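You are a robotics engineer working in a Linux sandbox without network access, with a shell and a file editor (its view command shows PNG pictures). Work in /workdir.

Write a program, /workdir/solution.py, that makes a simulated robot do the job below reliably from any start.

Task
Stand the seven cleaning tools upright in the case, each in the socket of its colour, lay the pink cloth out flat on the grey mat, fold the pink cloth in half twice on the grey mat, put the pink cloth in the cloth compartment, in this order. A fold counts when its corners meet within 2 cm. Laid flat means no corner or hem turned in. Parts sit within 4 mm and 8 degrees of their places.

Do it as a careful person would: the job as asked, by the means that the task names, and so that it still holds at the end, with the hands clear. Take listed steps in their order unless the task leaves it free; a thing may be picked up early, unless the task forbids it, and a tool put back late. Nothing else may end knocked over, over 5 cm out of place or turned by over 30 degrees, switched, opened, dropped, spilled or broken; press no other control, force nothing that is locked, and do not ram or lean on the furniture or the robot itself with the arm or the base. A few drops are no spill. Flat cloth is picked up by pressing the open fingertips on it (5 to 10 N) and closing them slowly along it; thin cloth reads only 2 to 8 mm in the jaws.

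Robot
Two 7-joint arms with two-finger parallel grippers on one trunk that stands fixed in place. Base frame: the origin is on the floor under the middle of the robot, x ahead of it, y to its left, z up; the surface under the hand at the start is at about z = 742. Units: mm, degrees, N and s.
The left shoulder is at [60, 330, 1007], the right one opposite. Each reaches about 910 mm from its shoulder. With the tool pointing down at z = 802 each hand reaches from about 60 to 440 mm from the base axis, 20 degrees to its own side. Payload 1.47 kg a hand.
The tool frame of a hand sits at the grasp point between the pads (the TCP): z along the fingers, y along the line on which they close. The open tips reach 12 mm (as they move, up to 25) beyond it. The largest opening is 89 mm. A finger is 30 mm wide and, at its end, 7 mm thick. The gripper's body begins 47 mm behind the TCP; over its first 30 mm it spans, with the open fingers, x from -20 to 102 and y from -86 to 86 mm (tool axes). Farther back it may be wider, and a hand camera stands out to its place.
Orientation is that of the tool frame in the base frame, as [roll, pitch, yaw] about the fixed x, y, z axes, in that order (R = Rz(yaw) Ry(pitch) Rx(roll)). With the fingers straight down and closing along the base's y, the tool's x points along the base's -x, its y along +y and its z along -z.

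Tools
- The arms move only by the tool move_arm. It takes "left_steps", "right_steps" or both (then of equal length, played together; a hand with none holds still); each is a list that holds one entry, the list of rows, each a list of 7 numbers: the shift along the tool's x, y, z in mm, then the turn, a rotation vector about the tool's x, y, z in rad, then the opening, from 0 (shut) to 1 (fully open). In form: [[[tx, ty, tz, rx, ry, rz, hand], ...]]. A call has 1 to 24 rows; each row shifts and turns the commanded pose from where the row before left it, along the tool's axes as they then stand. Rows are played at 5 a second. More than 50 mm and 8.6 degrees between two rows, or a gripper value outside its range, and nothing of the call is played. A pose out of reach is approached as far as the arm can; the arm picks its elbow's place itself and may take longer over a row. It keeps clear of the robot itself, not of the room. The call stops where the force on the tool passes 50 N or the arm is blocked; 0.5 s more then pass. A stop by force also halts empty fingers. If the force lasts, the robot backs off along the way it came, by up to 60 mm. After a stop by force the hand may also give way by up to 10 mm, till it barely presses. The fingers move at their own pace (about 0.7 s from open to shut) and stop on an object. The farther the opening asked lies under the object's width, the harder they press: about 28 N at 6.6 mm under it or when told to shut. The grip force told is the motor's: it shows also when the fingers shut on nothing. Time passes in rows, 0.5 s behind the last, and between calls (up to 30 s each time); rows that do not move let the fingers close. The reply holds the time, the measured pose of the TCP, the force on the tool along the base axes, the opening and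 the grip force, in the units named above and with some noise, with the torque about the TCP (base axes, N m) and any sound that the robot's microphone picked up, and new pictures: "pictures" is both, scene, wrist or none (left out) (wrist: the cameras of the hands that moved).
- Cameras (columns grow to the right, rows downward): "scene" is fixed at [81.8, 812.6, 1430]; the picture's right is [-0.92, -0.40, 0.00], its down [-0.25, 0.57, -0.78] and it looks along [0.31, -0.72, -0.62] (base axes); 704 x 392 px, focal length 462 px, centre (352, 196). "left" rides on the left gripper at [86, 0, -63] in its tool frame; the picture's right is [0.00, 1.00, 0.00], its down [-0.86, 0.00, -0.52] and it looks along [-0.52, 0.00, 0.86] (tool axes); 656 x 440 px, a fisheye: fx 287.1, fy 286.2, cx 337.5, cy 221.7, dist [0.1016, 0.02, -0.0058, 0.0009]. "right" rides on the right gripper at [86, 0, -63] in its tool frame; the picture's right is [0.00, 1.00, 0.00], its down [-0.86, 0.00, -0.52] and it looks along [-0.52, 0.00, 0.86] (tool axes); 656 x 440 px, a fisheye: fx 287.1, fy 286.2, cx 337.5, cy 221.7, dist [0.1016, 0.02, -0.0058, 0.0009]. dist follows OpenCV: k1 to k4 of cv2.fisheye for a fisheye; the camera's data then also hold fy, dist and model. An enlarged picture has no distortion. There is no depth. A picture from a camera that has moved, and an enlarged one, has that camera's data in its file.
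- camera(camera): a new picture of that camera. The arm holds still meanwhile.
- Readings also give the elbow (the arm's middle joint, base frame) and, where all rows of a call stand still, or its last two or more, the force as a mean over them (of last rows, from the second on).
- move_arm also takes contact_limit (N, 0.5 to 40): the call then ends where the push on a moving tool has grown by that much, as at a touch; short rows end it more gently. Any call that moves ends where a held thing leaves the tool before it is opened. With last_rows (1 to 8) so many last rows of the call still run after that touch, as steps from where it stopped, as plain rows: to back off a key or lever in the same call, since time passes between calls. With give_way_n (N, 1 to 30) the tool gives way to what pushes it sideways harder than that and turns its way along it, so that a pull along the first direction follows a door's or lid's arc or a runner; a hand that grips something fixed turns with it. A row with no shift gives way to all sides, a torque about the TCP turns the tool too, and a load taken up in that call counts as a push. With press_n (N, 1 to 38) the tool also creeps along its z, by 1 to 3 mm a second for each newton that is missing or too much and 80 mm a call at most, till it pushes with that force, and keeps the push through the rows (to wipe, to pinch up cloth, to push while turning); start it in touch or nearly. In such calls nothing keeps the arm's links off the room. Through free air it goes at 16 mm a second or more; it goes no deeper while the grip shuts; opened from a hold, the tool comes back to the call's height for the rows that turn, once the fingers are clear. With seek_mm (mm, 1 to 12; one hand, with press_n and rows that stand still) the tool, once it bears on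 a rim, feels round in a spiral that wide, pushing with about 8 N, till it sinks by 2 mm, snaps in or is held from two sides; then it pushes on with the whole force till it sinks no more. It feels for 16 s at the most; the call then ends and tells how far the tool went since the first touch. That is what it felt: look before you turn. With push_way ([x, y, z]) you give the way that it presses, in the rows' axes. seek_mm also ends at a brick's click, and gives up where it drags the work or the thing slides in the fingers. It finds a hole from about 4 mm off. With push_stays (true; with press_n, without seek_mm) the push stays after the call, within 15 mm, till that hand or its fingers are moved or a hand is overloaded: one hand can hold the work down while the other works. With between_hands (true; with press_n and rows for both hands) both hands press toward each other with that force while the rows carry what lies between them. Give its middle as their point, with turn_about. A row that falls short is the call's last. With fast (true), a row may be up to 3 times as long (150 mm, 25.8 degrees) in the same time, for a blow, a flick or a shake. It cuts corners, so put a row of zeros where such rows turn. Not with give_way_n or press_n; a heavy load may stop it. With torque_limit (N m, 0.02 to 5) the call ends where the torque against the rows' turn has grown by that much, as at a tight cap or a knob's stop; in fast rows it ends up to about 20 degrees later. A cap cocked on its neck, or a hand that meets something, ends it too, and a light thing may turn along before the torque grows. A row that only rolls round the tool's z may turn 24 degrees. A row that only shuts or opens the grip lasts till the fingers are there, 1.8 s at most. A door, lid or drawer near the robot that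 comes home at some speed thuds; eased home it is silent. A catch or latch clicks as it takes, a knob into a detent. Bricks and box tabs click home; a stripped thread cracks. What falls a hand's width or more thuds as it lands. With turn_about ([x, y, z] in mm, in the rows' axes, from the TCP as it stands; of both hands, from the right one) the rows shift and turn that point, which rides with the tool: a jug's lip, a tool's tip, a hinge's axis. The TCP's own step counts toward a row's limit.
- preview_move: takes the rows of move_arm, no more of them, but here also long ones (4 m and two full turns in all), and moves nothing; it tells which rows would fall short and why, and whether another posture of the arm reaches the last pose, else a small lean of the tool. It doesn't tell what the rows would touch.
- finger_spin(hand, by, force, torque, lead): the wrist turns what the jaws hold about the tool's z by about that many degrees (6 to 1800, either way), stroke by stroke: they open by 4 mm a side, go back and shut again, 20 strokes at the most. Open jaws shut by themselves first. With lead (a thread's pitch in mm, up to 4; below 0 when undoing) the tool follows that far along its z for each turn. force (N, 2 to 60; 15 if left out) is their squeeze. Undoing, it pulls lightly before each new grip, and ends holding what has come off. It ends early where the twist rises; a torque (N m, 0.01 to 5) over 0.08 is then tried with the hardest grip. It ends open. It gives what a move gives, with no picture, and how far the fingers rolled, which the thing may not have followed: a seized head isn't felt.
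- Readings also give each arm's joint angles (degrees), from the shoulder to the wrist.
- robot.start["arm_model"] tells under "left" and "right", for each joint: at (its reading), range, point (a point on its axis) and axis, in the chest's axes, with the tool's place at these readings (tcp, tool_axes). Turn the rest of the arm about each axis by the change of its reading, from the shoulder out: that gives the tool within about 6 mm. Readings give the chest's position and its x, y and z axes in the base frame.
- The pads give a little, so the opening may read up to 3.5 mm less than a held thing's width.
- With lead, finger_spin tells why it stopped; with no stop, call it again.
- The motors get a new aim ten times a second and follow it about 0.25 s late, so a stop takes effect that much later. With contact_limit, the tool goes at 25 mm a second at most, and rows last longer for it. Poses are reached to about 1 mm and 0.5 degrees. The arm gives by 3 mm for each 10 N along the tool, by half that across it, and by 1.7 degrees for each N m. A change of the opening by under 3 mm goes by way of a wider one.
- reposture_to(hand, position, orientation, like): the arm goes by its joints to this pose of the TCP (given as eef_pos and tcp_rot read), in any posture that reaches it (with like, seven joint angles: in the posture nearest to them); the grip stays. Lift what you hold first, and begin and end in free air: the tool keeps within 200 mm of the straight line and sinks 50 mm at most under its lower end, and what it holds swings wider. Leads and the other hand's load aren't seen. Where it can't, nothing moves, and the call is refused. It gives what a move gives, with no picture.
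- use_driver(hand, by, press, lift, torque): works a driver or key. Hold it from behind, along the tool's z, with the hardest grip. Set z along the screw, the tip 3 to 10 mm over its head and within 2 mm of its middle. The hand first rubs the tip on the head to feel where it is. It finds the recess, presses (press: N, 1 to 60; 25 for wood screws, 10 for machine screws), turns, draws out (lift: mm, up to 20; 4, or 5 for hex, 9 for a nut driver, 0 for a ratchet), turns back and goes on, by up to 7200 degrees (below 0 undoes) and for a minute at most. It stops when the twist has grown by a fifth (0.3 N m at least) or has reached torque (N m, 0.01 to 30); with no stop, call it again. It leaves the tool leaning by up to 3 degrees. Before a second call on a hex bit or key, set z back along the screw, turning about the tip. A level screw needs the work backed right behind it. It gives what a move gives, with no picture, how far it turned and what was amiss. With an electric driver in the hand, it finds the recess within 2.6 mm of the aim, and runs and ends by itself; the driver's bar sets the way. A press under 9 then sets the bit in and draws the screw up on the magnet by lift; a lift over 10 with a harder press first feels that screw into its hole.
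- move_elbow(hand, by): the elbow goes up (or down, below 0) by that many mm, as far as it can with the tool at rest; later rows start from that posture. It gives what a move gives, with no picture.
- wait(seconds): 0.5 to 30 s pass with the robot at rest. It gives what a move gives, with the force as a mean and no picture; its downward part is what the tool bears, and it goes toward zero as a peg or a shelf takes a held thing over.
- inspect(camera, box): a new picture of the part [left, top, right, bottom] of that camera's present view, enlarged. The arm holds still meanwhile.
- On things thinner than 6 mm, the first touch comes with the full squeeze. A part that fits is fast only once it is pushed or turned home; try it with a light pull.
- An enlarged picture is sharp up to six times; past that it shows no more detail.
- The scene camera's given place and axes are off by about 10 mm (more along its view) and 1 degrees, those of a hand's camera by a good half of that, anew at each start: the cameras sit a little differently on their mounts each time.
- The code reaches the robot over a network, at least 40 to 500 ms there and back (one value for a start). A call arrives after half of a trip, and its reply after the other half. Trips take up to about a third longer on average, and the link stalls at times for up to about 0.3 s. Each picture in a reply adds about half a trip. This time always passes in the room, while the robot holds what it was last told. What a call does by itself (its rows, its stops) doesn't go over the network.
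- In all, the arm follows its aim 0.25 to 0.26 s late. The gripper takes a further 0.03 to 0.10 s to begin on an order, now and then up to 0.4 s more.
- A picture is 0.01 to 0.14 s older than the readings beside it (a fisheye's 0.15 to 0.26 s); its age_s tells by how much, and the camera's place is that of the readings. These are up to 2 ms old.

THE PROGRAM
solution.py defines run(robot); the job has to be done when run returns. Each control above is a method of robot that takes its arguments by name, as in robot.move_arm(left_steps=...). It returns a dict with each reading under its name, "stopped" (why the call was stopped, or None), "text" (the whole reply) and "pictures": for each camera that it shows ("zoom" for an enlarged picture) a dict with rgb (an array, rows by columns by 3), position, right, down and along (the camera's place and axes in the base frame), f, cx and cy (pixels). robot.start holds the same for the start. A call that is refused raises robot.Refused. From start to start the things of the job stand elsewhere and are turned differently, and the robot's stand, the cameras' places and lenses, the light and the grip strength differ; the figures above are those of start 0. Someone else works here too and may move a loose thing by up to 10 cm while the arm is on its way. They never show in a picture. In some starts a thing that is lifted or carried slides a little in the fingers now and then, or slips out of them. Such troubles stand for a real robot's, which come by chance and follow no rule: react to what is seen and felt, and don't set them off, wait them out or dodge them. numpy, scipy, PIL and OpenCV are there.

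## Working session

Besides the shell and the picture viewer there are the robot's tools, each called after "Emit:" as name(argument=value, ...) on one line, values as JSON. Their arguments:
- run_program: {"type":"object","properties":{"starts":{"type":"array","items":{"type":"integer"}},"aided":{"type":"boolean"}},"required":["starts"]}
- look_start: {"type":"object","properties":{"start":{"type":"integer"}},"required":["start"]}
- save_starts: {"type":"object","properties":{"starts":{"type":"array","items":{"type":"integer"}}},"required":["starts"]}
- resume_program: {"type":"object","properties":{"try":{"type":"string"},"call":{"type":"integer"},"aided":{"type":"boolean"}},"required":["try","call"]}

Start 0 reads:
time_s: 0.0
left_eef_pos: [439.4, 231.9, 1081.6]
left_tcp_rot: [180.0, 0.0, -180.0]
left_force: [0.1, 0.5, -0.4]
left_moment: [0.0, -0.03, 0.02]
left_finger_gap: 88.8
left_grasp_force: 0.0
left_joint angles: [64.0, -23.2, -39.9, 114.8, -14.7, 83.6, -151.8]
left_elbow: [56.4, 413.5, 1292.4]
right_eef_pos: [435.5, -156.4, 1070.8]
right_tcp_rot: [180.0, 0.1, -180.0]
right_force: [-0.6, 0.2, -0.3]
right_moment: [0.0, 0.0, 0.02]
right_finger_gap: 88.8
right_grasp_force: 0.0
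right_joint angles: [85.7, -22.1, -50.3, 112.8, -17.0, 82.1, -140.1]
right_elbow: [94.6, -410.9, 1291.1]
chest position: [-0.1, 0.0, 1007.0]
chest axes: [[1.0, 0.0004, 0.0], [-0.0004, 1.0, 0.0], [0.0, 0.0, 1.0]]
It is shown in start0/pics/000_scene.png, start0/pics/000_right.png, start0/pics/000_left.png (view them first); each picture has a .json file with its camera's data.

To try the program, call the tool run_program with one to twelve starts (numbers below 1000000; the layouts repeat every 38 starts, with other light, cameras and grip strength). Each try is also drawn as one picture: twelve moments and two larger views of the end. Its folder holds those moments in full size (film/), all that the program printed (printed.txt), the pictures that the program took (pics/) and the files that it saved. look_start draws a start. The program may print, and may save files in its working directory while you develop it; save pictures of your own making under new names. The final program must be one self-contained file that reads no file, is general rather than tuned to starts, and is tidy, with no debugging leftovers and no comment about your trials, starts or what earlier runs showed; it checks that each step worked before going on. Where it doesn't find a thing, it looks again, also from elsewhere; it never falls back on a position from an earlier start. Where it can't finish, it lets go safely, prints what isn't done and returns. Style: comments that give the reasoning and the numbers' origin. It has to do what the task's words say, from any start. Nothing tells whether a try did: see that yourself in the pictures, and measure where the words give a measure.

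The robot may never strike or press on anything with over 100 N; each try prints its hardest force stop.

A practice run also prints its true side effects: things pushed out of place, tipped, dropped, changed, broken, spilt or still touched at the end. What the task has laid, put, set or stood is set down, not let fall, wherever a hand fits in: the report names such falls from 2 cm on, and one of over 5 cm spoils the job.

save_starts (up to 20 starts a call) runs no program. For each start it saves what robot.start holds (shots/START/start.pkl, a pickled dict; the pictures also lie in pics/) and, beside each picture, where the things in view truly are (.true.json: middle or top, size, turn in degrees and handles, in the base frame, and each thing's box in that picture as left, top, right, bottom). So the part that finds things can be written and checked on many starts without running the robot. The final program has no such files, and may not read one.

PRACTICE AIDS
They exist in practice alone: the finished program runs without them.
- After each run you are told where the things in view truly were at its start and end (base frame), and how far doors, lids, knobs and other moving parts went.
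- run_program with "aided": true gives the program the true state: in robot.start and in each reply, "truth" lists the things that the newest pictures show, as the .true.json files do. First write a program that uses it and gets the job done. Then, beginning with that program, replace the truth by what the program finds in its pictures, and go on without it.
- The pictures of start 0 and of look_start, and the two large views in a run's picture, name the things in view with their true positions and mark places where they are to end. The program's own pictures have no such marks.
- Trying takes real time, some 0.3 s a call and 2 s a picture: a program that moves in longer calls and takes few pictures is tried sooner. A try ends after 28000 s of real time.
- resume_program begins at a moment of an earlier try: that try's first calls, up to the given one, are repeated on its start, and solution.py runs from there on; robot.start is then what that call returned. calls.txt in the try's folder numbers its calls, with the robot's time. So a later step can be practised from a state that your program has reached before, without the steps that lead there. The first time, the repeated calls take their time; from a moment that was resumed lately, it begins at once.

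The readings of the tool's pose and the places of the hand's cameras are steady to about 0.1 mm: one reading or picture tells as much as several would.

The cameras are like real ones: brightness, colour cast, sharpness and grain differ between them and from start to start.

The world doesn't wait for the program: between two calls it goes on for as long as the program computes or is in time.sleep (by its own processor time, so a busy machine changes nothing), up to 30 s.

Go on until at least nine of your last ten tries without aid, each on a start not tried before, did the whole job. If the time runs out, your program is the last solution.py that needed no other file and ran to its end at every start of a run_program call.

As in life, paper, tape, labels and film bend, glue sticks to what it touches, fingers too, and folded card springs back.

```bash
cd /workdir; ls -laR . | head -50; nproc; free -g; python3 -c "import numpy, scipy, cv2, PIL, sys; print(sys.version, numpy.__version__, scipy.__version__, cv2.__version__, PIL.__version__)"
```

```text
.:
total 16
drwxr-xr-x  4 agent agent 4096 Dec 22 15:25 .
drwxr-xr-x 22 root  root  4096 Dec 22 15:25 ..
drwxr-xr-x  2 agent agent 4096 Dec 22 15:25 pics
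drwxr-xr-x  3 agent agent 4096 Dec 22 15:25 start0

./pics:
total 8
drwxr-xr-x 2 agent agent 4096 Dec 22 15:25 .
drwxr-xr-x 4 agent agent 4096 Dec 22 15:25 ..

./start0:
total 12
drwxr-xr-x 3 agent agent 4096 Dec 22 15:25 .
drwxr-xr-x 4 agent agent 4096 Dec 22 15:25 ..
drwxr-xr-x 2 agent agent 4096 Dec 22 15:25 pics

./start0/pics:
total 1024
drwxr-xr-x 2 agent agent   4096 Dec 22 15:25 .
drwxr-xr-x 3 agent agent   4096 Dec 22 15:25 ..
-rw-r--r-- 1 agent agent    265 Jan  1  1970 000_left.json
-rw-r--r-- 1 agent agent 352820 Jan  1  1970 000_left.png
-rw-r--r-- 1 agent agent    267 Jan  1  1970 000_right.json
-rw-r--r-- 1 agent agent 335587 Jan  1  1970 000_right.png
-rw-r--r-- 1 agent agent    194 Jan  1  1970 000_scene.json
-rw-r--r-- 1 agent agent 333692 Jan  1  1970 000_scene.png
2
               total        used        free      shared  buff/cache   available
Mem:               3           0           3           0           0           3
Swap:              0           0           0
3.13.15 (main, Aug  5 2026, 12:25:43) [GCC 15.3.0] 2.3.5 1.16.1 4.12.0 12.3.0
```

View /workdir/start0/pics/000_scene.png

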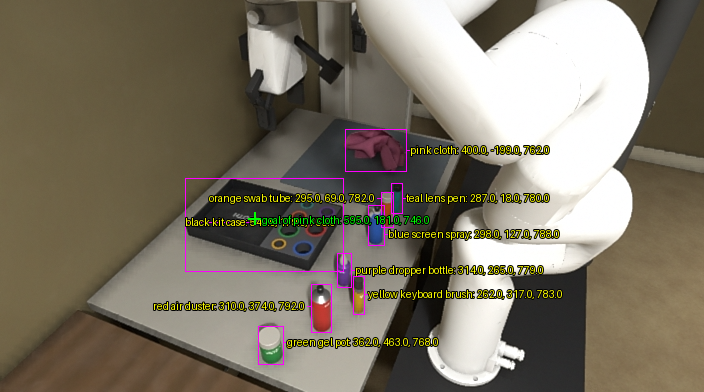

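View /workdir/start0/pics/000_right.png

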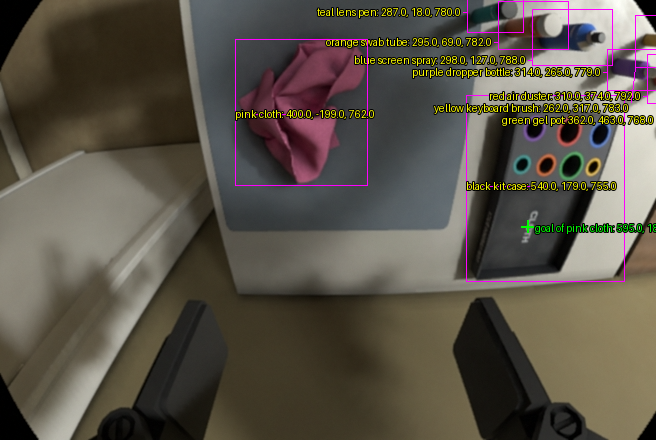

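View /workdir/start0/pics/000_left.png

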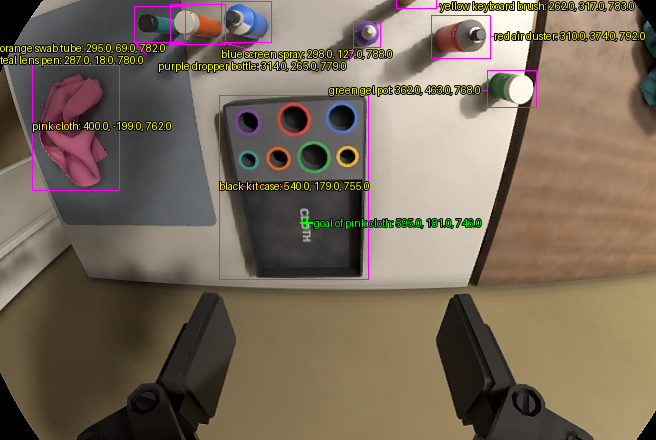

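Emit:
save_starts(starts=[0,1,2,3,4,5,6,7,8,9,10,11,12,13,14,15,16,17,18,19])

```text
shots/0: start.pkl, pics/000_scene.true.json, pics/000_right.true.json, pics/000_left.true.json
shots/1: start.pkl, pics/000_scene.true.json, pics/000_right.true.json, pics/000_left.true.json
shots/2: start.pkl, pics/000_scene.true.json, pics/000_right.true.json, pics/000_left.true.json
shots/3: start.pkl, pics/000_scene.true.json, pics/000_right.true.json, pics/000_left.true.json
shots/4: start.pkl, pics/000_scene.true.json, pics/000_right.true.json, pics/000_left.true.json
shots/5: start.pkl, pics/000_scene.true.json, pics/000_right.true.json, pics/000_left.true.json
shots/6: start.pkl, pics/000_scene.true.json, pics/000_right.true.json, pics/000_left.true.json
shots/7: start.pkl, pics/000_scene.true.json, pics/000_right.true.json, pics/000_left.true.json
shots/8: start.pkl, pics/000_scene.true.json, pics/000_right.true.json, pics/000_left.true.json
shots/9: start.pkl, pics/000_scene.true.json, pics/000_right.true.json, pics/000_left.true.json
shots/10: start.pkl, pics/000_scene.true.json, pics/000_right.true.json, pics/000_left.true.json
shots/11: start.pkl, pics/000_scene.true.json, pics/000_right.true.json, pics/000_left.true.json
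shots/12: start.pkl, pics/000_scene.true.json, pics/000_right.true.json, pics/000_left.true.json
shots/13: start.pkl, pics/000_scene.true.json, pics/000_right.true.json, pics/000_left.true.json
shots/14: start.pkl, pics/000_scene.true.json, pics/000_right.true.json, pics/000_left.true.json
shots/15: start.pkl, pics/000_scene.true.json, pics/000_right.true.json, pics/000_left.true.json
shots/16: start.pkl, pics/000_scene.true.json, pics/000_right.true.json, pics/000_left.true.json
shots/17: start.pkl, pics/000_scene.true.json, pics/000_right.true.json, pics/000_left.true.json
shots/18: start.pkl, pics/000_scene.true.json, pics/000_right.true.json, pics/000_left.true.json
shots/19: start.pkl, pics/000_scene.true.json, pics/000_right.true.json, pics/000_left.true.json
```

```bash
cd /workdir; cat start0/pics/*.json; ls -R shots | head -40
```

```text
{"position": [353.6, 232.6, 1144.6], "right": [-0.0002, 1.0, 0.0011], "down": [0.8554, -0.0004, 0.518], "along": [0.518, 0.001, -0.8554], "f": 287.1, "cx": 337.5, "cy": 221.7, "fy": 286.2, "dist": [0.1016, 0.02, -0.0058, 0.0009], "model": "fisheye", "age_s": 0.199}{"position": [349.0, -156.2, 1134.1], "right": [0.0004, 1.0, 0.0011], "down": [0.8545, -0.001, 0.5194], "along": [0.5194, 0.0008, -0.8545], "f": 287.1, "cx": 337.5, "cy": 221.7, "fy": 286.2, "dist": [0.1016, 0.02, -0.0058, 0.0009], "model": "fisheye", "age_s": 0.199}{"position": [81.8, 812.6, 1430.0], "right": [-0.9179, -0.3969, 0.0], "down": [-0.2461, 0.5691, -0.7846], "along": [0.3114, -0.7202, -0.62], "f": 461.8, "cx": 352.0, "cy": 196.0, "age_s": 0.097}shots:
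0
1
10
11
12
13
14
15
16
17
18
19
2
3
4
5
6
7
8
9

shots/0:
pics
start.pkl

shots/0/pics:
000_left.json
000_left.png
000_left.true.json
000_right.json
000_right.png
000_right.true.json
000_scene.json
000_scene.png
000_scene.true.json

shots/1:
pics
start.pkl
```

```bash
cd /workdir; cat shots/0/pics/000_left.true.json; echo; python3 -c "
import pickle
d=pickle.load(open('shots/0/start.pkl','rb'))
for k,v in d.items():
    if k=='pictures':
        for c,p in v.items():
            print(c,{a:(b if a!='rgb' else (b.shape,b.dtype)) for a,b in p.items()})
    else: print(k,repr(v))
"
mkdir -p w; python3 -c "
from PIL import Image
for name in ['scene','left','right']:
  for b in range(2):
    ims=[Image.open(f'shots/{i}/pics/000_{name}.png') for i in range(b*9,b*9+9)]
    w,h=ims[0].size
    M=Image.new('RGB',(w*3,h*3))
    for i,im in enumerate(ims): M.paste(im,((i%3)*w,(i//3)*h))
    M.save(f'w/m_{name}{b}.png')
"
```

```text
{"time_s": 0.0, "things": [{"name": "black kit case", "centre": [540.0, 179.0, 755.0], "size": [298.0, 188.0, 30.0], "yaw": 2.0, "tilt": 0, "foot_top_z": [740.0, 770.0], "box": [219, 95, 368, 279]}, {"name": "blue screen spray", "centre": [298.0, 127.0, 788.0], "size": [32.0, 32.0, 97.0], "yaw": -58.0, "tilt": 0, "foot_top_z": [740.0, 837.0], "box": [221, 1, 271, 42]}, {"name": "red air duster", "centre": [310.0, 374.0, 792.0], "size": [34.0, 34.0, 105.0], "yaw": -61.0, "tilt": 0, "foot_top_z": [740.0, 845.0], "box": [431, 15, 490, 58]}, {"name": "purple dropper bottle", "centre": [314.0, 265.0, 779.0], "size": [26.0, 26.0, 79.0], "yaw": 150.0, "tilt": 0, "foot_top_z": [740.0, 819.0], "box": [353, 21, 380, 47]}, {"name": "yellow keyboard brush", "centre": [262.0, 317.0, 783.0], "size": [20.0, 20.0, 86.0], "yaw": -74.0, "tilt": 0, "foot_top_z": [740.0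, 826.0], "box": [396, -29, 436, 8]}, {"name": "green gel pot", "centre": [362.0, 463.0, 768.0], "size": [37.0, 37.0, 56.0], "yaw": -102.0, "tilt": 0, "foot_top_z": [740.0, 796.0], "box": [487, 70, 536, 107]}, {"name": "orange swab tube", "centre": [295.0, 69.0, 782.0], "size": [25.0, 25.0, 84.0], "yaw": -18.0, "tilt": 0, "foot_top_z": [740.0, 824.0], "box": [170, 4, 225, 44]}, {"name": "teal lens pen", "centre": [287.0, 18.0, 780.0], "size": [20.0, 20.0, 76.0], "yaw": -5.0, "tilt": 0, "foot_top_z": [742.0, 818.0], "box": [134, 6, 185, 42]}, {"name": "pink cloth", "centre": [400.0, -199.0, 762.0], "corners": [[326.0, -169.0, 743.0], [397.0, -284.0, 743.0], [508.0, -201.0, 761.0], [362.0, -123.0, 761.0]], "top_z": 804.0, "own_corners": [[334.0, -134.0, 757.0], [370.0, -204.0, 743.0], [356.0, -232.0, 774.0], [461.0, -152.0, 743.0]], "lies_open": 0.22, "box": [32, 65, 119, 190]}, {"name": "grey mat", "top": [410.0, -155.0, 742.0], "size": [360.0, 380.0], "yaw": -90.0}, {"name": "cloth compartment", "top": [595.0, 181.0, 746.0], "size": [180.0, 180.0], "yaw": 2.0}]}
stopped None
text 'time_s: 0.0\nleft_eef_pos: [439.4, 231.9, 1081.6]\nleft_tcp_rot: [180.0, 0.0, -180.0]\nleft_force: [0.1, 0.5, -0.4]\nleft_moment: [0.0, -0.03, 0.02]\nleft_finger_gap: 88.8\nleft_grasp_force: 0.0\nleft_joint angles: [64.0, -23.2, -39.9, 114.8, -14.7, 83.6, -151.8]\nleft_elbow: [56.4, 413.5, 1292.4]\nright_eef_pos: [435.5, -156.4, 1070.8]\nright_tcp_rot: [180.0, 0.1, -180.0]\nright_force: [-0.6, 0.2, -0.3]\nright_moment: [0.0, 0.0, 0.02]\nright_finger_gap: 88.8\nright_grasp_force: 0.0\nright_joint angles: [85.7, -22.1, -50.3, 112.8, -17.0, 82.1, -140.1]\nright_elbow: [94.6, -410.9, 1291.1]\nchest position: [-0.1, 0.0, 1007.0]\nchest axes: [[1.0, 0.0004, 0.0], [-0.0004, 1.0, 0.0], [0.0, 0.0, 1.0]]'
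time_s 0.0
left_eef_pos [439.4, 231.9, 1081.6]
left_tcp_rot [180.0, 0.0, -180.0]
left_force [0.1, 0.5, -0.4]
left_moment [0.0, -0.03, 0.02]
left_finger_gap 88.8
left_grasp_force 0.0
left_joint angles [64.0, -23.2, -39.9, 114.8, -14.7, 83.6, -151.8]
left_elbow [56.4, 413.5, 1292.4]
right_eef_pos [435.5, -156.4, 1070.8]
right_tcp_rot [180.0, 0.1, -180.0]
right_force [-0.6, 0.2, -0.3]
right_moment [0.0, 0.0, 0.02]
right_finger_gap 88.8
right_grasp_force 0.0
right_joint angles [85.7, -22.1, -50.3, 112.8, -17.0, 82.1, -140.1]
right_elbow [94.6, -410.9, 1291.1]
chest position [-0.1, 0.0, 1007.0]
chest axes [[1.0, 0.0004, 0.0], [-0.0004, 1.0, 0.0], [0.0, 0.0, 1.0]]
scene {'position': array([  81.8,  812.6, 1430. ]), 'right': array([-0.9179, -0.3969,  0.    ]), 'down': array([-0.2461,  0.5691, -0.7846]), 'along': array([ 0.3114, -0.7202, -0.62  ]), 'f': 461.8, 'cx': 352.0, 'cy': 196.0, 'age_s': 0.097, 'rgb': ((392, 704, 3), dtype('uint8'))}
right {'position': array([ 349. , -156.2, 1134.1]), 'right': array([4.0e-04, 1.0e+00, 1.1e-03]), 'down': array([ 0.8545, -0.001 ,  0.5194]), 'along': array([ 5.194e-01,  8.000e-04, -8.545e-01]), 'f': 287.1, 'cx': 337.5, 'cy': 221.7, 'fy': 286.2, 'dist': array([ 0.1016,  0.02  , -0.0058,  0.0009]), 'model': 'fisheye', 'age_s': 0.199, 'rgb': ((440, 656, 3), dtype('uint8'))}
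left {'position': array([ 353.6,  232.6, 1144.6]), 'right': array([-2.0e-04,  1.0e+00,  1.1e-03]), 'down': array([ 8.554e-01, -4.000e-04,  5.180e-01]), 'along': array([ 0.518 ,  0.001 , -0.8554]), 'f': 287.1, 'cx': 337.5, 'cy': 221.7, 'fy': 286.2, 'dist': array([ 0.1016,  0.02  , -0.0058,  0.0009]), 'model': 'fisheye', 'age_s': 0.199, 'rgb': ((440, 656, 3), dtype('uint8'))}
arm_model {'left': {'at': [64.03, -23.16, -39.85, 114.8, -14.69, 83.6, -151.78], 'range': [[-175.0, 175.0], [-116.0, 118.0], [-175.0, 175.0], [-3.0, 181.0], [-175.0, 175.0], [-95.0, 178.0], [-175.0, 175.0]], 'point': [[60.0, 330.0, 0.0], [60.0, 330.0, 0.0], [9.5, 433.6, 269.4], [56.0, 415.0, 285.2], [372.6, 267.6, 321.5], [372.6, 267.6, 321.5], [439.6, 231.7, 224.5]], 'axis': [[0.0, 0.0, -1.0], [0.899, 0.438, 0.0], [0.1723, -0.3536, -0.9194], [0.4321, 0.8659, -0.252], [-0.8758, 0.4696, 0.1116], [0.4725, 0.8813, 0.0], [0.0001, -0.0001, 1.0]], 'slides': [False, False, False, False, False, False, False], 'tcp': [439.6, 231.7, 74.7], 'tool_axes': [[-1.0, -0.0003, 0.0001], [-0.0003, 1.0, 0.0001], [-0.0001, 0.0001, -1.0]]}, 'right': {'at': [85.66, -22.07, -50.35, 112.75, -17.04, 82.05, -140.1], 'range': [[-175.0, 175.0], [-116.0, 118.0], [-175.0, 175.0], [-3.0, 181.0], [-175.0, 175.0], [-95.0, 178.0], [-175.0, 175.0]], 'point': [[60.0, -330.0, 0.0], [60.0, -330.0, 0.0], [51.7, -439.8, 271.5], [94.3, -411.9, 284.1], [377.0, -205.3, 310.5], [377.0, -205.3, 310.5], [435.5, -156.5, 213.6]], 'axis': [[0.0, 0.0, 1.0], [-0.9971, 0.0756, 0.0], [-0.0284, -0.3747, 0.9267], [-0.5823, 0.7597, 0.2893], [0.7602, 0.635, -0.1373], [-0.6412, 0.7674, -0.0009], [0.0014, -0.0001, -1.0]], 'slides': [False, False, False, False, False, False, False], 'tcp': [435.7, -156.5, 63.8], 'tool_axes': [[-1.0, 0.0004, -0.0014], [0.0004, 1.0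, -0.0001], [0.0014, -0.0001, -1.0]]}}
```

View /workdir/w/m_scene0.png

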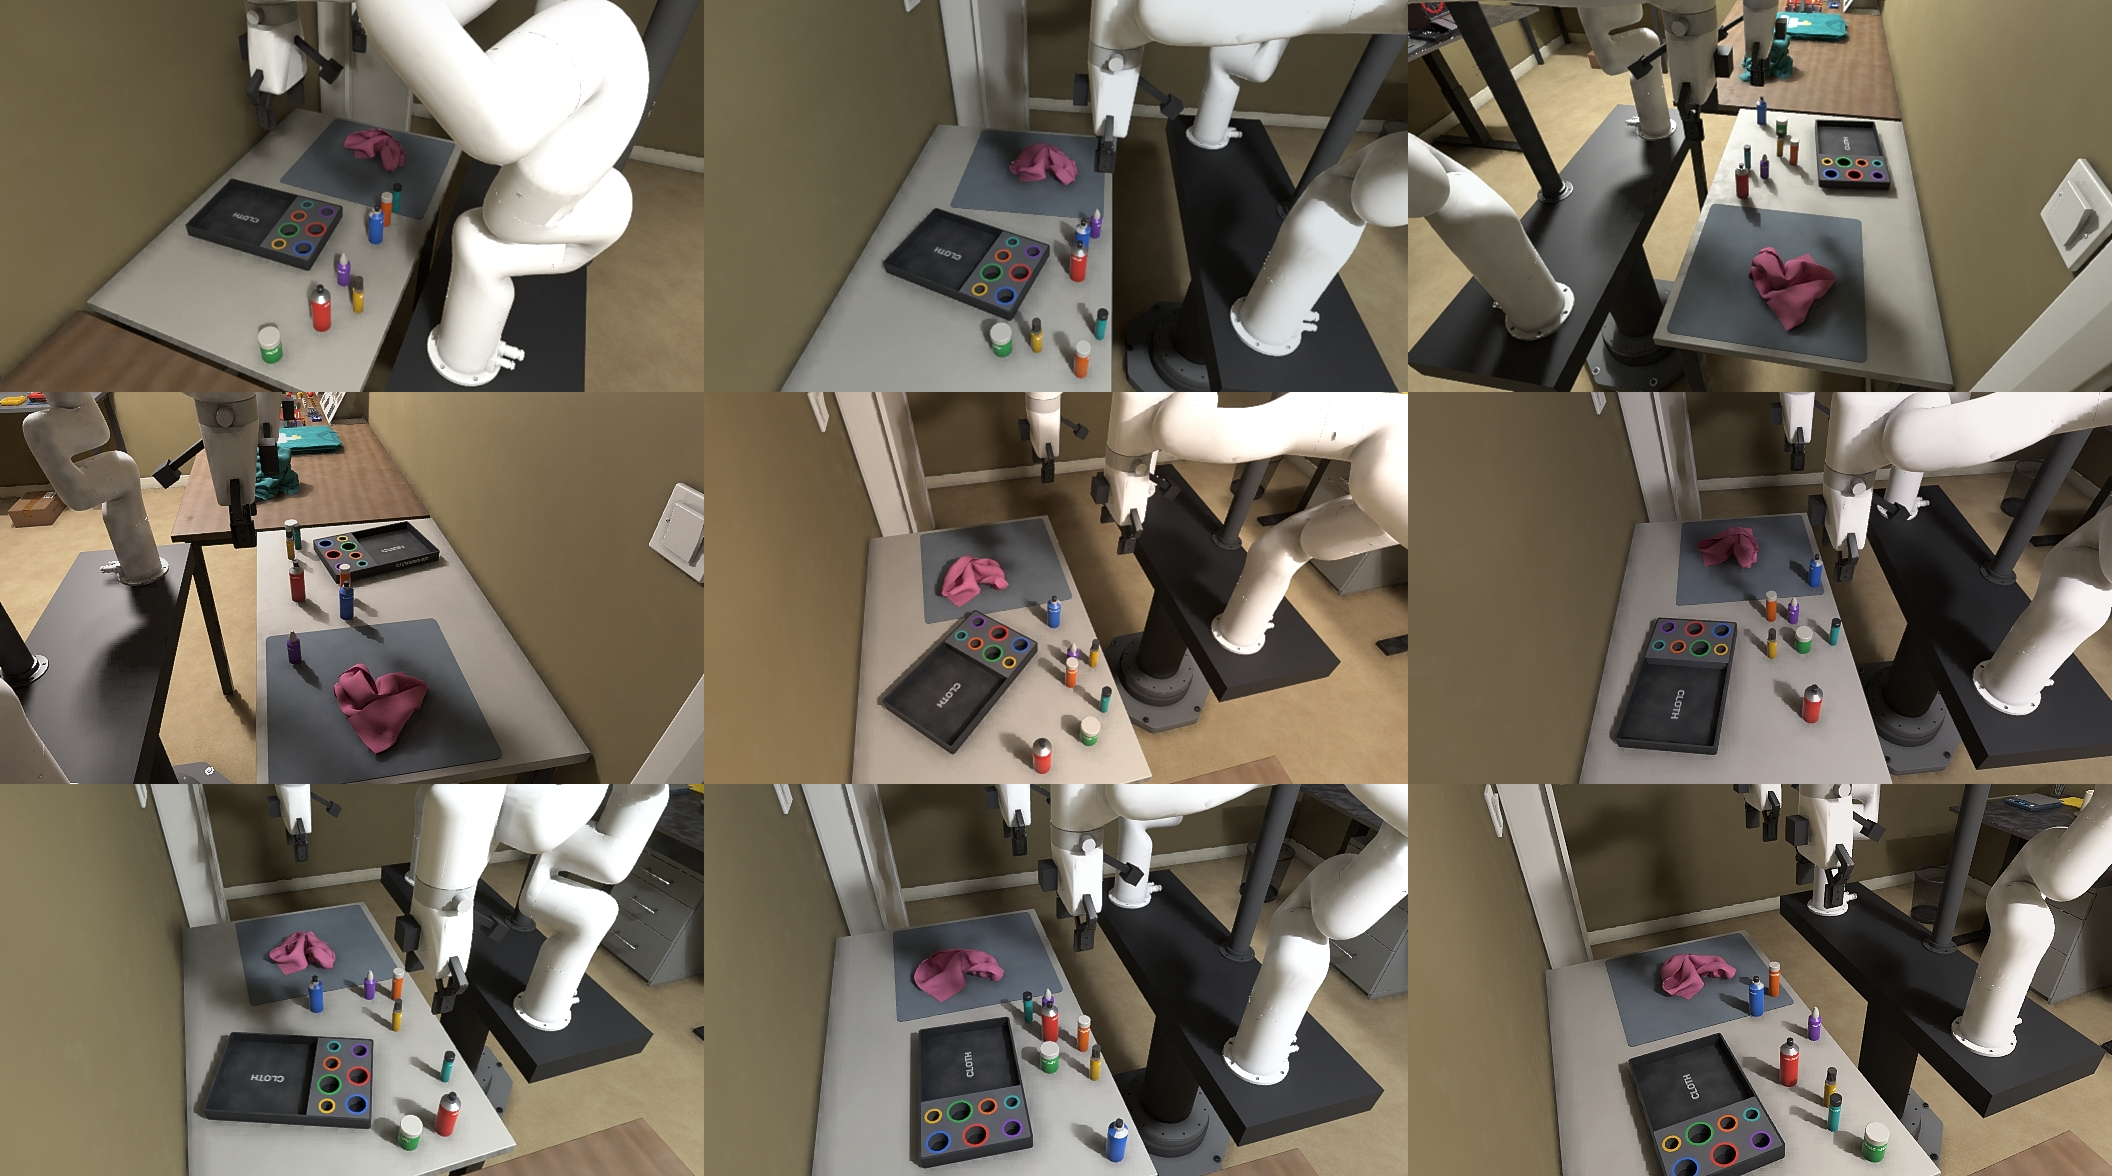

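Emit:
save_starts(starts=[20,21,22,23,24,25,26,27,28,29,30,31,32,33,34,35,36,37])

```text
shots/20: start.pkl, pics/000_scene.true.json, pics/000_right.true.json, pics/000_left.true.json
shots/21: start.pkl, pics/000_scene.true.json, pics/000_right.true.json, pics/000_left.true.json
shots/22: start.pkl, pics/000_scene.true.json, pics/000_right.true.json, pics/000_left.true.json
shots/23: start.pkl, pics/000_scene.true.json, pics/000_right.true.json, pics/000_left.true.json
shots/24: start.pkl, pics/000_scene.true.json, pics/000_right.true.json, pics/000_left.true.json
shots/25: start.pkl, pics/000_scene.true.json, pics/000_right.true.json, pics/000_left.true.json
shots/26: start.pkl, pics/000_scene.true.json, pics/000_right.true.json, pics/000_left.true.json
shots/27: start.pkl, pics/000_scene.true.json, pics/000_right.true.json, pics/000_left.true.json
shots/28: start.pkl, pics/000_scene.true.json, pics/000_right.true.json, pics/000_left.true.json
shots/29: start.pkl, pics/000_scene.true.json, pics/000_right.true.json, pics/000_left.true.json
shots/30: start.pkl, pics/000_scene.true.json, pics/000_right.true.json, pics/000_left.true.json
shots/31: start.pkl, pics/000_scene.true.json, pics/000_right.true.json, pics/000_left.true.json
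shots/32: start.pkl, pics/000_scene.true.json, pics/000_right.true.json, pics/000_left.true.json
shots/33: start.pkl, pics/000_scene.true.json, pics/000_right.true.json, pics/000_left.true.json
shots/34: start.pkl, pics/000_scene.true.json, pics/000_right.true.json, pics/000_left.true.json
shots/35: start.pkl, pics/000_scene.true.json, pics/000_right.true.json, pics/000_left.true.json
shots/36: start.pkl, pics/000_scene.true.json, pics/000_right.true.json, pics/000_left.true.json
shots/37: start.pkl, pics/000_scene.true.json, pics/000_right.true.json, pics/000_left.true.json
```

```bash
cd /workdir; cat > w/tab.py <<'E'
import json,pickle,numpy as np
def truth(i):
    T={}
    for c in ['scene','left','right']:
        for t in json.load(open(f'/workdir/shots/{i}/pics/000_{c}.true.json'))['things']: T.setdefault(t['name'],t)
    return T
if __name__=='__main__':
  sizes={}
  for i in range(38):
    try:T=truth(i)
    except Exception: continue
    d=pickle.load(open(f'shots/{i}/start.pkl','rb'))
    c=T['black kit case'];m=T['grey mat'];cl=T['pink cloth']
    tools=[t for n,t in T.items() if n.split()[0] in 'blue red purple yellow green orange teal'.split() and 'size' in t]
    P=np.array([t['centre'][:2] for t in tools]);R=np.array([t['size'][0]/2 for t in tools])
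    D=np.linalg.norm(P[:,None]-P[None],axis=2)-R[:,None]-R[None]+np.eye(len(P))*1e3
    for n,t in T.items(): sizes.setdefault(n,set()).add(tuple(t.get('size',[])))
    print(i,'case',c['centre'][:2],c['yaw'],c['foot_top_z'],'mat',m['top'],m['yaw'],'cl',cl['centre'][:2],cl['lies_open'],cl['top_z'],'n',len(tools),'x',P[:,0].min(),P[:,0].max(),'y',P[:,1].min(),P[:,1].max(),'gap %.0f'%D.min())
  for k,v in sizes.items(): print(k,v)
E
python3 w/tab.py | sed 's/\.0//g'
```

```text
0 case [540, 179] 2 [740, 770] mat [410, -155, 742] -90 cl [400, -199] 0.22 804 n 7 x 262 362 y 18 463 gap 29
1 case [655, 244] -17 [740, 770] mat [560, -105, 742] -90 cl [525, -115] 0.28 796 n 7 x 373 546 y 127 461 gap 34
2 case [669, 285] 95 [740, 770] mat [510, -155, 742] -90 cl [533, -195] 0.29 799 n 7 x 386 512 y 69 422 gap 32
3 case [673, 315] 13 [740, 770] mat [560, -155, 742] -90 cl [561, -197] 0.28 798 n 7 x 428 563 y -57 437 gap 29
4 case [718, 302] 44 [740, 770] mat [610, -55, 742] -90 cl [662, -2] 0.24 800 n 7 x 434 598 y 196 531 gap 24
5 case [719, 250] 79 [740, 770] mat [560, -155, 742] -90 cl [586, -175] 0.27 798 n 7 x 386 528 y -15 352 gap 27
6 case [642, 361] -20 [740, 770] mat [510, -55, 742] -90 cl [530, -26] 0.24 797 n 7 x 360 555 y 171 541 gap 36
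7 case [618, 244] -94 [740, 770] mat [560, -155, 742] -90 cl [587, -113] 0.32 796 n 7 x 383 472 y 94 447 gap 22
8 case [660, 287] -88 [740, 770] mat [560, -105, 742] -90 cl [552, -128] 0.28 791 n 7 x 386 488 y 26 480 gap 31
9 case [580, 220] -75 [740, 770] mat [510, -155, 742] -90 cl [501, -100] 0.26 798 n 7 x 333 461 y 84 443 gap 33
10 case [681, 278] -108 [740, 770] mat [560, -105, 742] -90 cl [575, -145] 0.27 797 n 7 x 418 493 y 105 511 gap 38
11 case [751, 428] -96 [740, 770] mat [610, 45, 742] -90 cl [613, 66] 0.28 798 n 7 x 451 535 y 177 653 gap 48
12 case [613, 196] -111 [740, 770] mat [510, -155, 742] -90 cl [520, -104] 0.23 800 n 7 x 348 474 y -24 442 gap 27
13 case [453, 232] 76 [740, 770] mat [410, -155, 742] -90 cl [458, -181] 0.32 801 n 7 x 208 368 y -41 460 gap 45
14 case [667, 318] -40 [740, 770] mat [560, -55, 742] -90 cl [566, -32] 0.26 799 n 7 x 397 564 y 43 540 gap 35
15 case [663, 305] -24 [740, 770] mat [560, -105, 742] -90 cl [533, -114] 0.26 798 n 7 x 393 515 y 62 500 gap 29
16 case [709, 109] 101 [740, 770] mat [660, -255, 742] -90 cl [659, -293] 0.23 801 n 7 x 494 645 y -80 350 gap 36Traceback (most recent call last):
  File "/workdir/w/tab.py", line 13, in <module>
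    c=T['black kit case'];m=T['grey mat'];cl=T['pink cloth']
                            ~^^^^^^^^^^^^
KeyError: 'grey mat'
```

```bash
cd /workdir; sed -i "s/m=T\['grey mat'\]/m=T.get('grey mat',{'top':None,'yaw':None})/; s/cl=T\['pink cloth'\]/cl=T.get('pink cloth',{'centre':[0,0],'lies_open':0,'top_z':0})/" w/tab.py; python3 w/tab.py | sed 's/\.0//g' | tail -32; python3 -c "
import pickle
for i in range(38):
    d=pickle.load(open(f'shots/{i}/start.pkl','rb'));p=d['pictures']
    print(i,d['left_eef_pos'],d['right_eef_pos'],d['chest position'],p['scene']['position'],p['scene']['f'],p['scene']['rgb'].shape,p['left']['f'],p['left']['rgb'].shape,p['left'].get('model'),p['scene'].get('model'))
"
```

```text
18 case [525, 218] 71 [740, 770] mat [410, -155, 742] -90 cl [442, -214] 0.26 802 n 7 x 270 406 y 72 461 gap 20
19 case [659, 352] 119 [740, 770] mat [510, -55, 742] -90 cl [496, -84] 0.26 794 n 7 x 339 425 y 79 496 gap 42
20 case [595, 301] -83 [740, 770] mat [510, -155, 742] -90 cl [499, -134] 0.24 796 n 7 x 330 421 y 81 422 gap 26
21 case [642, 218] 31 [740, 770] mat [560, -155, 742] -90 cl [515, -141] 0.25 793 n 7 x 380 635 y -17 454 gap 26
22 case [748, 220] 12 [740, 770] mat [610, -155, 742] -90 cl [583, -103] 0.25 810 n 7 x 457 613 y 85 457 gap 33
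23 case [567, 224] -90 [740, 770] mat [510, -155, 742] -90 cl [540, -142] 0.25 799 n 7 x 342 545 y -103 463 gap 36
24 case [729, 246] -18 [740, 770] mat [610, -155, 742] -90 cl [620, -102] 0.26 792 n 7 x 454 626 y 77 445 gap 24
25 case [766, 273] -172 [740, 770] mat [610, -105, 742] -90 cl [582, -167] 0.26 802 n 7 x 427 592 y -25 456 gap 36
26 case [681, 327] 34 [740, 770] mat [560, -55, 742] -90 cl [545, -46] 0.25 800 n 7 x 421 476 y 104 528 gap 29
27 case [733, 371] 97 [740, 770] mat [610, -105, 742] -90 cl [589, -171] 0.26 811 n 7 x 476 572 y 164 478 gap 34
28 case [621, 272] -159 [740, 770] mat [510, -155, 742] -90 cl [544, -97] 0.3 795 n 7 x 345 439 y 23 449 gap 46
29 case [651, 286] 17 [740, 770] mat [510, -105, 742] -90 cl [470, -129] 0.26 794 n 7 x 338 472 y -27 461 gap 35
30 case [619, 340] 16 [740, 770] mat [510, -55, 742] -90 cl [506, -93] 0.26 795 n 7 x 353 586 y 154 531 gap 28
31 case [666, 407] 91 [740, 770] mat [610, -155, 742] -90 cl [607, -154] 0.26 797 n 7 x 444 623 y 55 426 gap 38
32 case [593, 320] 94 [740, 770] mat [560, -55, 742] -90 cl [577, -49] 0.27 801 n 7 x 399 521 y 51 555 gap 32
33 case [617, 152] 3 [740, 770] mat [510, -155, 742] -90 cl [537, -139] 0.27 794 n 7 x 340 626 y -35 459 gap 48
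34 case [567, 186] 16 [740, 770] mat [510, -155, 742] -90 cl [526, -104] 0.26 800 n 7 x 311 556 y 117 433 gap 34
35 case [667, 300] 176 [740, 770] mat [560, -55, 742] -90 cl [587, -34] 0.26 799 n 7 x 433 533 y 90 513 gap 42
36 case [648, 271] -99 [740, 770] mat [610, -105, 742] -90 cl [547, -131] 0.27 811 n 7 x 443 611 y -54 498 gap 46
37 case [642, 238] -113 [740, 770] mat [560, -105, 742] -90 cl [595, -149] 0.26 793 n 7 x 388 640 y -64 476 gap 35
black kit case {(298, 188, 30)}
blue screen spray {(32, 32, 97)}
red air duster {(34, 34, 105)}
purple dropper bottle {(26, 26, 79)}
yellow keyboard brush {(20, 20, 86)}
green gel pot {(37, 37, 56)}
orange swab tube {(25, 25, 84)}
teal lens pen {(20, 20, 76)}
pink cloth {()}
grey mat {(360, 380)}
cloth compartment {(180, 180)}
light switch rocker {()}
0 [439.4, 231.9, 1081.6] [435.5, -156.4, 1070.8] [-0.1, 0.0, 1007.0] [  81.8  812.6 1430. ] 461.8 (392, 704, 3) 287.1 (440, 656, 3) fisheye None
1 [394.2, 242.2, 1060.7] [375.9, -110.1, 1081.6] [-0.1, 0.1, 1007.0] [ 426.4  824.  1446.4] 428.8 (392, 704, 3) 287.1 (440, 656, 3) fisheye None
2 [423.2, 187.3, 1031.2] [372.7, -120.6, 1089.9] [0.1, 0.1, 1007.0] [ 566.9 -678.7 1446.5] 388.4 (392, 704, 3) 287.1 (440, 656, 3) fisheye None
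3 [419.1, 196.5, 1066.4] [377.1, -105.1, 1083.2] [0.0, -0.2, 1007.0] [ 429.6 -720.2 1407. ] 447.0 (392, 704, 3) 287.1 (440, 656, 3) fisheye None
4 [387.2, 254.0, 1054.4] [458.2, -64.6, 1021.2] [-0.2, 0.0, 1007.0] [ 671.4  842.  1541.1] 429.1 (392, 704, 3) 287.1 (440, 656, 3) fisheye None
5 [415.9, 203.4, 1017.8] [436.5, -153.8, 1033.3] [0.0, -0.1, 1007.0] [ 582.1  734.6 1472.5] 401.7 (392, 704, 3) 287.1 (440, 656, 3) fisheye None
6 [439.3, 450.8, 1020.9] [525.1, -99.2, 1008.0] [-0.1, 0.1, 1007.1] [ 699.1  877.9 1450.5] 435.2 (392, 704, 3) 287.1 (440, 656, 3) fisheye None
7 [411.4, 211.9, 1050.7] [429.2, -173.8, 1033.9] [0.2, 0.1, 1007.2] [ 620.   831.4 1488. ] 488.0 (392, 704, 3) 287.1 (440, 656, 3) fisheye None
8 [410.2, 214.3, 1089.1] [374.5, -114.9, 1088.2] [-0.0, 0.2, 1007.1] [ 769.5  852.6 1425.2] 477.9 (392, 704, 3) 287.1 (440, 656, 3) fisheye None
9 [381.7, 261.6, 1086.3] [378.5, -100.9, 1061.6] [0.0, 0.1, 1006.8] [ 605.2  798.5 1486.5] 463.4 (392, 704, 3) 287.1 (440, 656, 3) fisheye None
10 [362.0, 288.6, 1087.4] [451.2, -102.4, 1007.9] [0.0, 0.1, 1007.0] [ 564.6  730.  1642.5] 415.4 (392, 704, 3) 287.1 (440, 656, 3) fisheye None
11 [474.6, 430.8, 1006.7] [462.3, -22.0, 1017.3] [0.0, 0.1, 1007.0] [ 576.3  930.7 1595.3] 402.3 (392, 704, 3) 287.1 (440, 656, 3) fisheye None
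12 [405.4, 223.0, 1085.7] [445.5, -124.5, 1016.0] [0.1, -0.1, 1007.1] [ 694.6  753.9 1510.4] 466.9 (392, 704, 3) 287.1 (440, 656, 3) fisheye None
13 [374.3, 272.3, 1093.8] [374.5, -114.0, 1092.4] [-0.0, -0.1, 1007.0] [ 402.1 1214.8 2188.1] 538.5 (392, 704, 3) 287.1 (440, 656, 3) fisheye None
14 [480.0, 414.4, 1034.3] [460.5, -45.8, 1023.5] [0.1, 0.0, 1007.1] [ 649.4  697.5 1660.4] 409.7 (392, 704, 3) 287.1 (440, 656, 3) fisheye None
15 [368.1, 280.7, 1094.0] [457.0, -73.2, 1035.6] [0.1, -0.2, 1006.9] [ 258.7  899.9 1366.6] 455.2 (392, 704, 3) 287.1 (440, 656, 3) fisheye None
16 [489.3, 213.7, 985.3] [455.8, -252.9, 999.6] [0.0, -0.1, 1007.2] [ 665.4 -624.  1668.6] 406.2 (392, 704, 3) 287.1 (440, 656, 3) fisheye None
17 [370.6, 277.0, 1094.1] [444.3, -129.9, 1008.9] [0.0, -0.2, 1006.9] [ 249.4  849.6 1484.6] 405.1 (392, 704, 3) 287.1 (440, 656, 3) fisheye None
18 [396.7, 238.3, 1074.3] [486.6, -93.9, 1011.6] [-0.1, 0.1, 1006.9] [ 320.1  898.9 1361.8] 455.9 (392, 704, 3) 287.1 (440, 656, 3) fisheye None
19 [353.9, 298.5, 1094.0] [462.8, -3.7, 1006.1] [0.2, -0.1, 1006.9] [ 669.6  871.8 1937.3] 529.1 (392, 704, 3) 287.1 (440, 656, 3) fisheye None
20 [373.9, 272.9, 1074.7] [486.6, -111.5, 1017.6] [0.1, 0.1, 1007.0] [ 452.7 1200.6 1552.7] 538.5 (392, 704, 3) 287.1 (440, 656, 3) fisheye None
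21 [459.4, 236.1, 993.0] [366.0, -139.1, 1076.0] [-0.0, -0.0, 1006.9] [ 642.4 1028.2 1780.1] 538.5 (392, 704, 3) 287.1 (440, 656, 3) fisheye None
22 [402.9, 228.0, 1071.8] [373.1, -119.0, 1089.1] [0.0, 0.1, 1006.9] [ 685.1  817.7 1460.2] 435.3 (392, 704, 3) 287.1 (440, 656, 3) fisheye None
23 [452.8, 295.3, 992.9] [372.8, -119.9, 1091.5] [-0.1, -0.1, 1006.9] [ 694.1 -406.9 1710.4] 390.7 (392, 704, 3) 287.1 (440, 656, 3) fisheye None
24 [399.7, 232.9, 1045.1] [434.2, -159.5, 1037.4] [0.1, 0.0, 1006.8] [ 734.2  855.6 1377.4] 510.3 (392, 704, 3) 287.1 (440, 656, 3) fisheye None
25 [418.1, 198.9, 1044.8] [489.7, -85.2, 985.1] [0.1, -0.1, 1007.0] [ 656.4 -579.  1521. ] 402.2 (392, 704, 3) 287.1 (440, 656, 3) fisheye None
26 [384.5, 342.2, 1066.8] [462.4, -18.1, 1072.4] [-0.2, -0.0, 1007.1] [ 690.1  870.8 1473.2] 439.2 (392, 704, 3) 287.1 (440, 656, 3) fisheye None
27 [452.2, 265.7, 1037.4] [444.2, -130.2, 1042.0] [-0.1, 0.0, 1007.2] [ 432.1  671.1 1667.8] 402.5 (392, 704, 3) 287.1 (440, 656, 3) fisheye None
28 [403.1, 227.4, 1093.8] [450.2, -107.2, 988.3] [-0.1, -0.1, 1007.0] [ 582.1  687.6 1613.4] 446.0 (392, 704, 3) 287.1 (440, 656, 3) fisheye None
29 [417.7, 320.9, 1037.0] [460.2, -47.2, 1011.2] [0.2, -0.0, 1006.9] [ 720.9  755.6 1503.9] 431.9 (392, 704, 3) 287.1 (440, 656, 3) fisheye None
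30 [430.4, 316.3, 1010.0] [390.0, -35.1, 1077.7] [0.0, -0.0, 1006.8] [ 634.6 1267.5 1516.1] 538.5 (392, 704, 3) 287.1 (440, 656, 3) fisheye None
31 [462.0, 208.3, 1006.5] [442.4, -135.9, 1020.2] [-0.1, 0.0, 1006.9] [ 442.3 1067.4 1830.7] 524.9 (392, 704, 3) 287.1 (440, 656, 3) fisheye None
32 [384.1, 257.6, 1074.1] [459.3, -55.4, 990.4] [0.2, -0.2, 1006.8] [ 471.2  990.9 1389.5] 460.0 (392, 704, 3) 287.1 (440, 656, 3) fisheye None
33 [410.2, 214.6, 1030.4] [452.9, -95.0, 985.3] [0.1, -0.1, 1007.2] [ 718.5  718.5 1558.1] 436.1 (392, 704, 3) 287.1 (440, 656, 3) fisheye None
34 [410.2, 214.6, 1063.6] [450.2, -107.5, 1023.8] [-0.0, -0.1, 1006.8] [ 722.   676.5 1566.9] 433.2 (392, 704, 3) 287.1 (440, 656, 3) fisheye None
35 [379.8, 264.6, 1094.0] [458.7, -61.5, 984.3] [-0.2, 0.0, 1007.0] [ 432.7 1195.  1636.8] 538.5 (392, 704, 3) 287.1 (440, 656, 3) fisheye None
36 [445.9, 284.1, 995.1] [499.4, -79.9, 1091.1] [-0.1, -0.1, 1007.1] [ 818.3 1223.4 1546.8] 538.5 (392, 704, 3) 287.1 (440, 656, 3) fisheye None
37 [380.3, 263.7, 1060.9] [457.3, -70.9, 1034.9] [0.0, 0.1, 1007.0] [ 723.  1089.  1719.2] 538.5 (392, 704, 3) 287.1 (440, 656, 3) fisheye None
```

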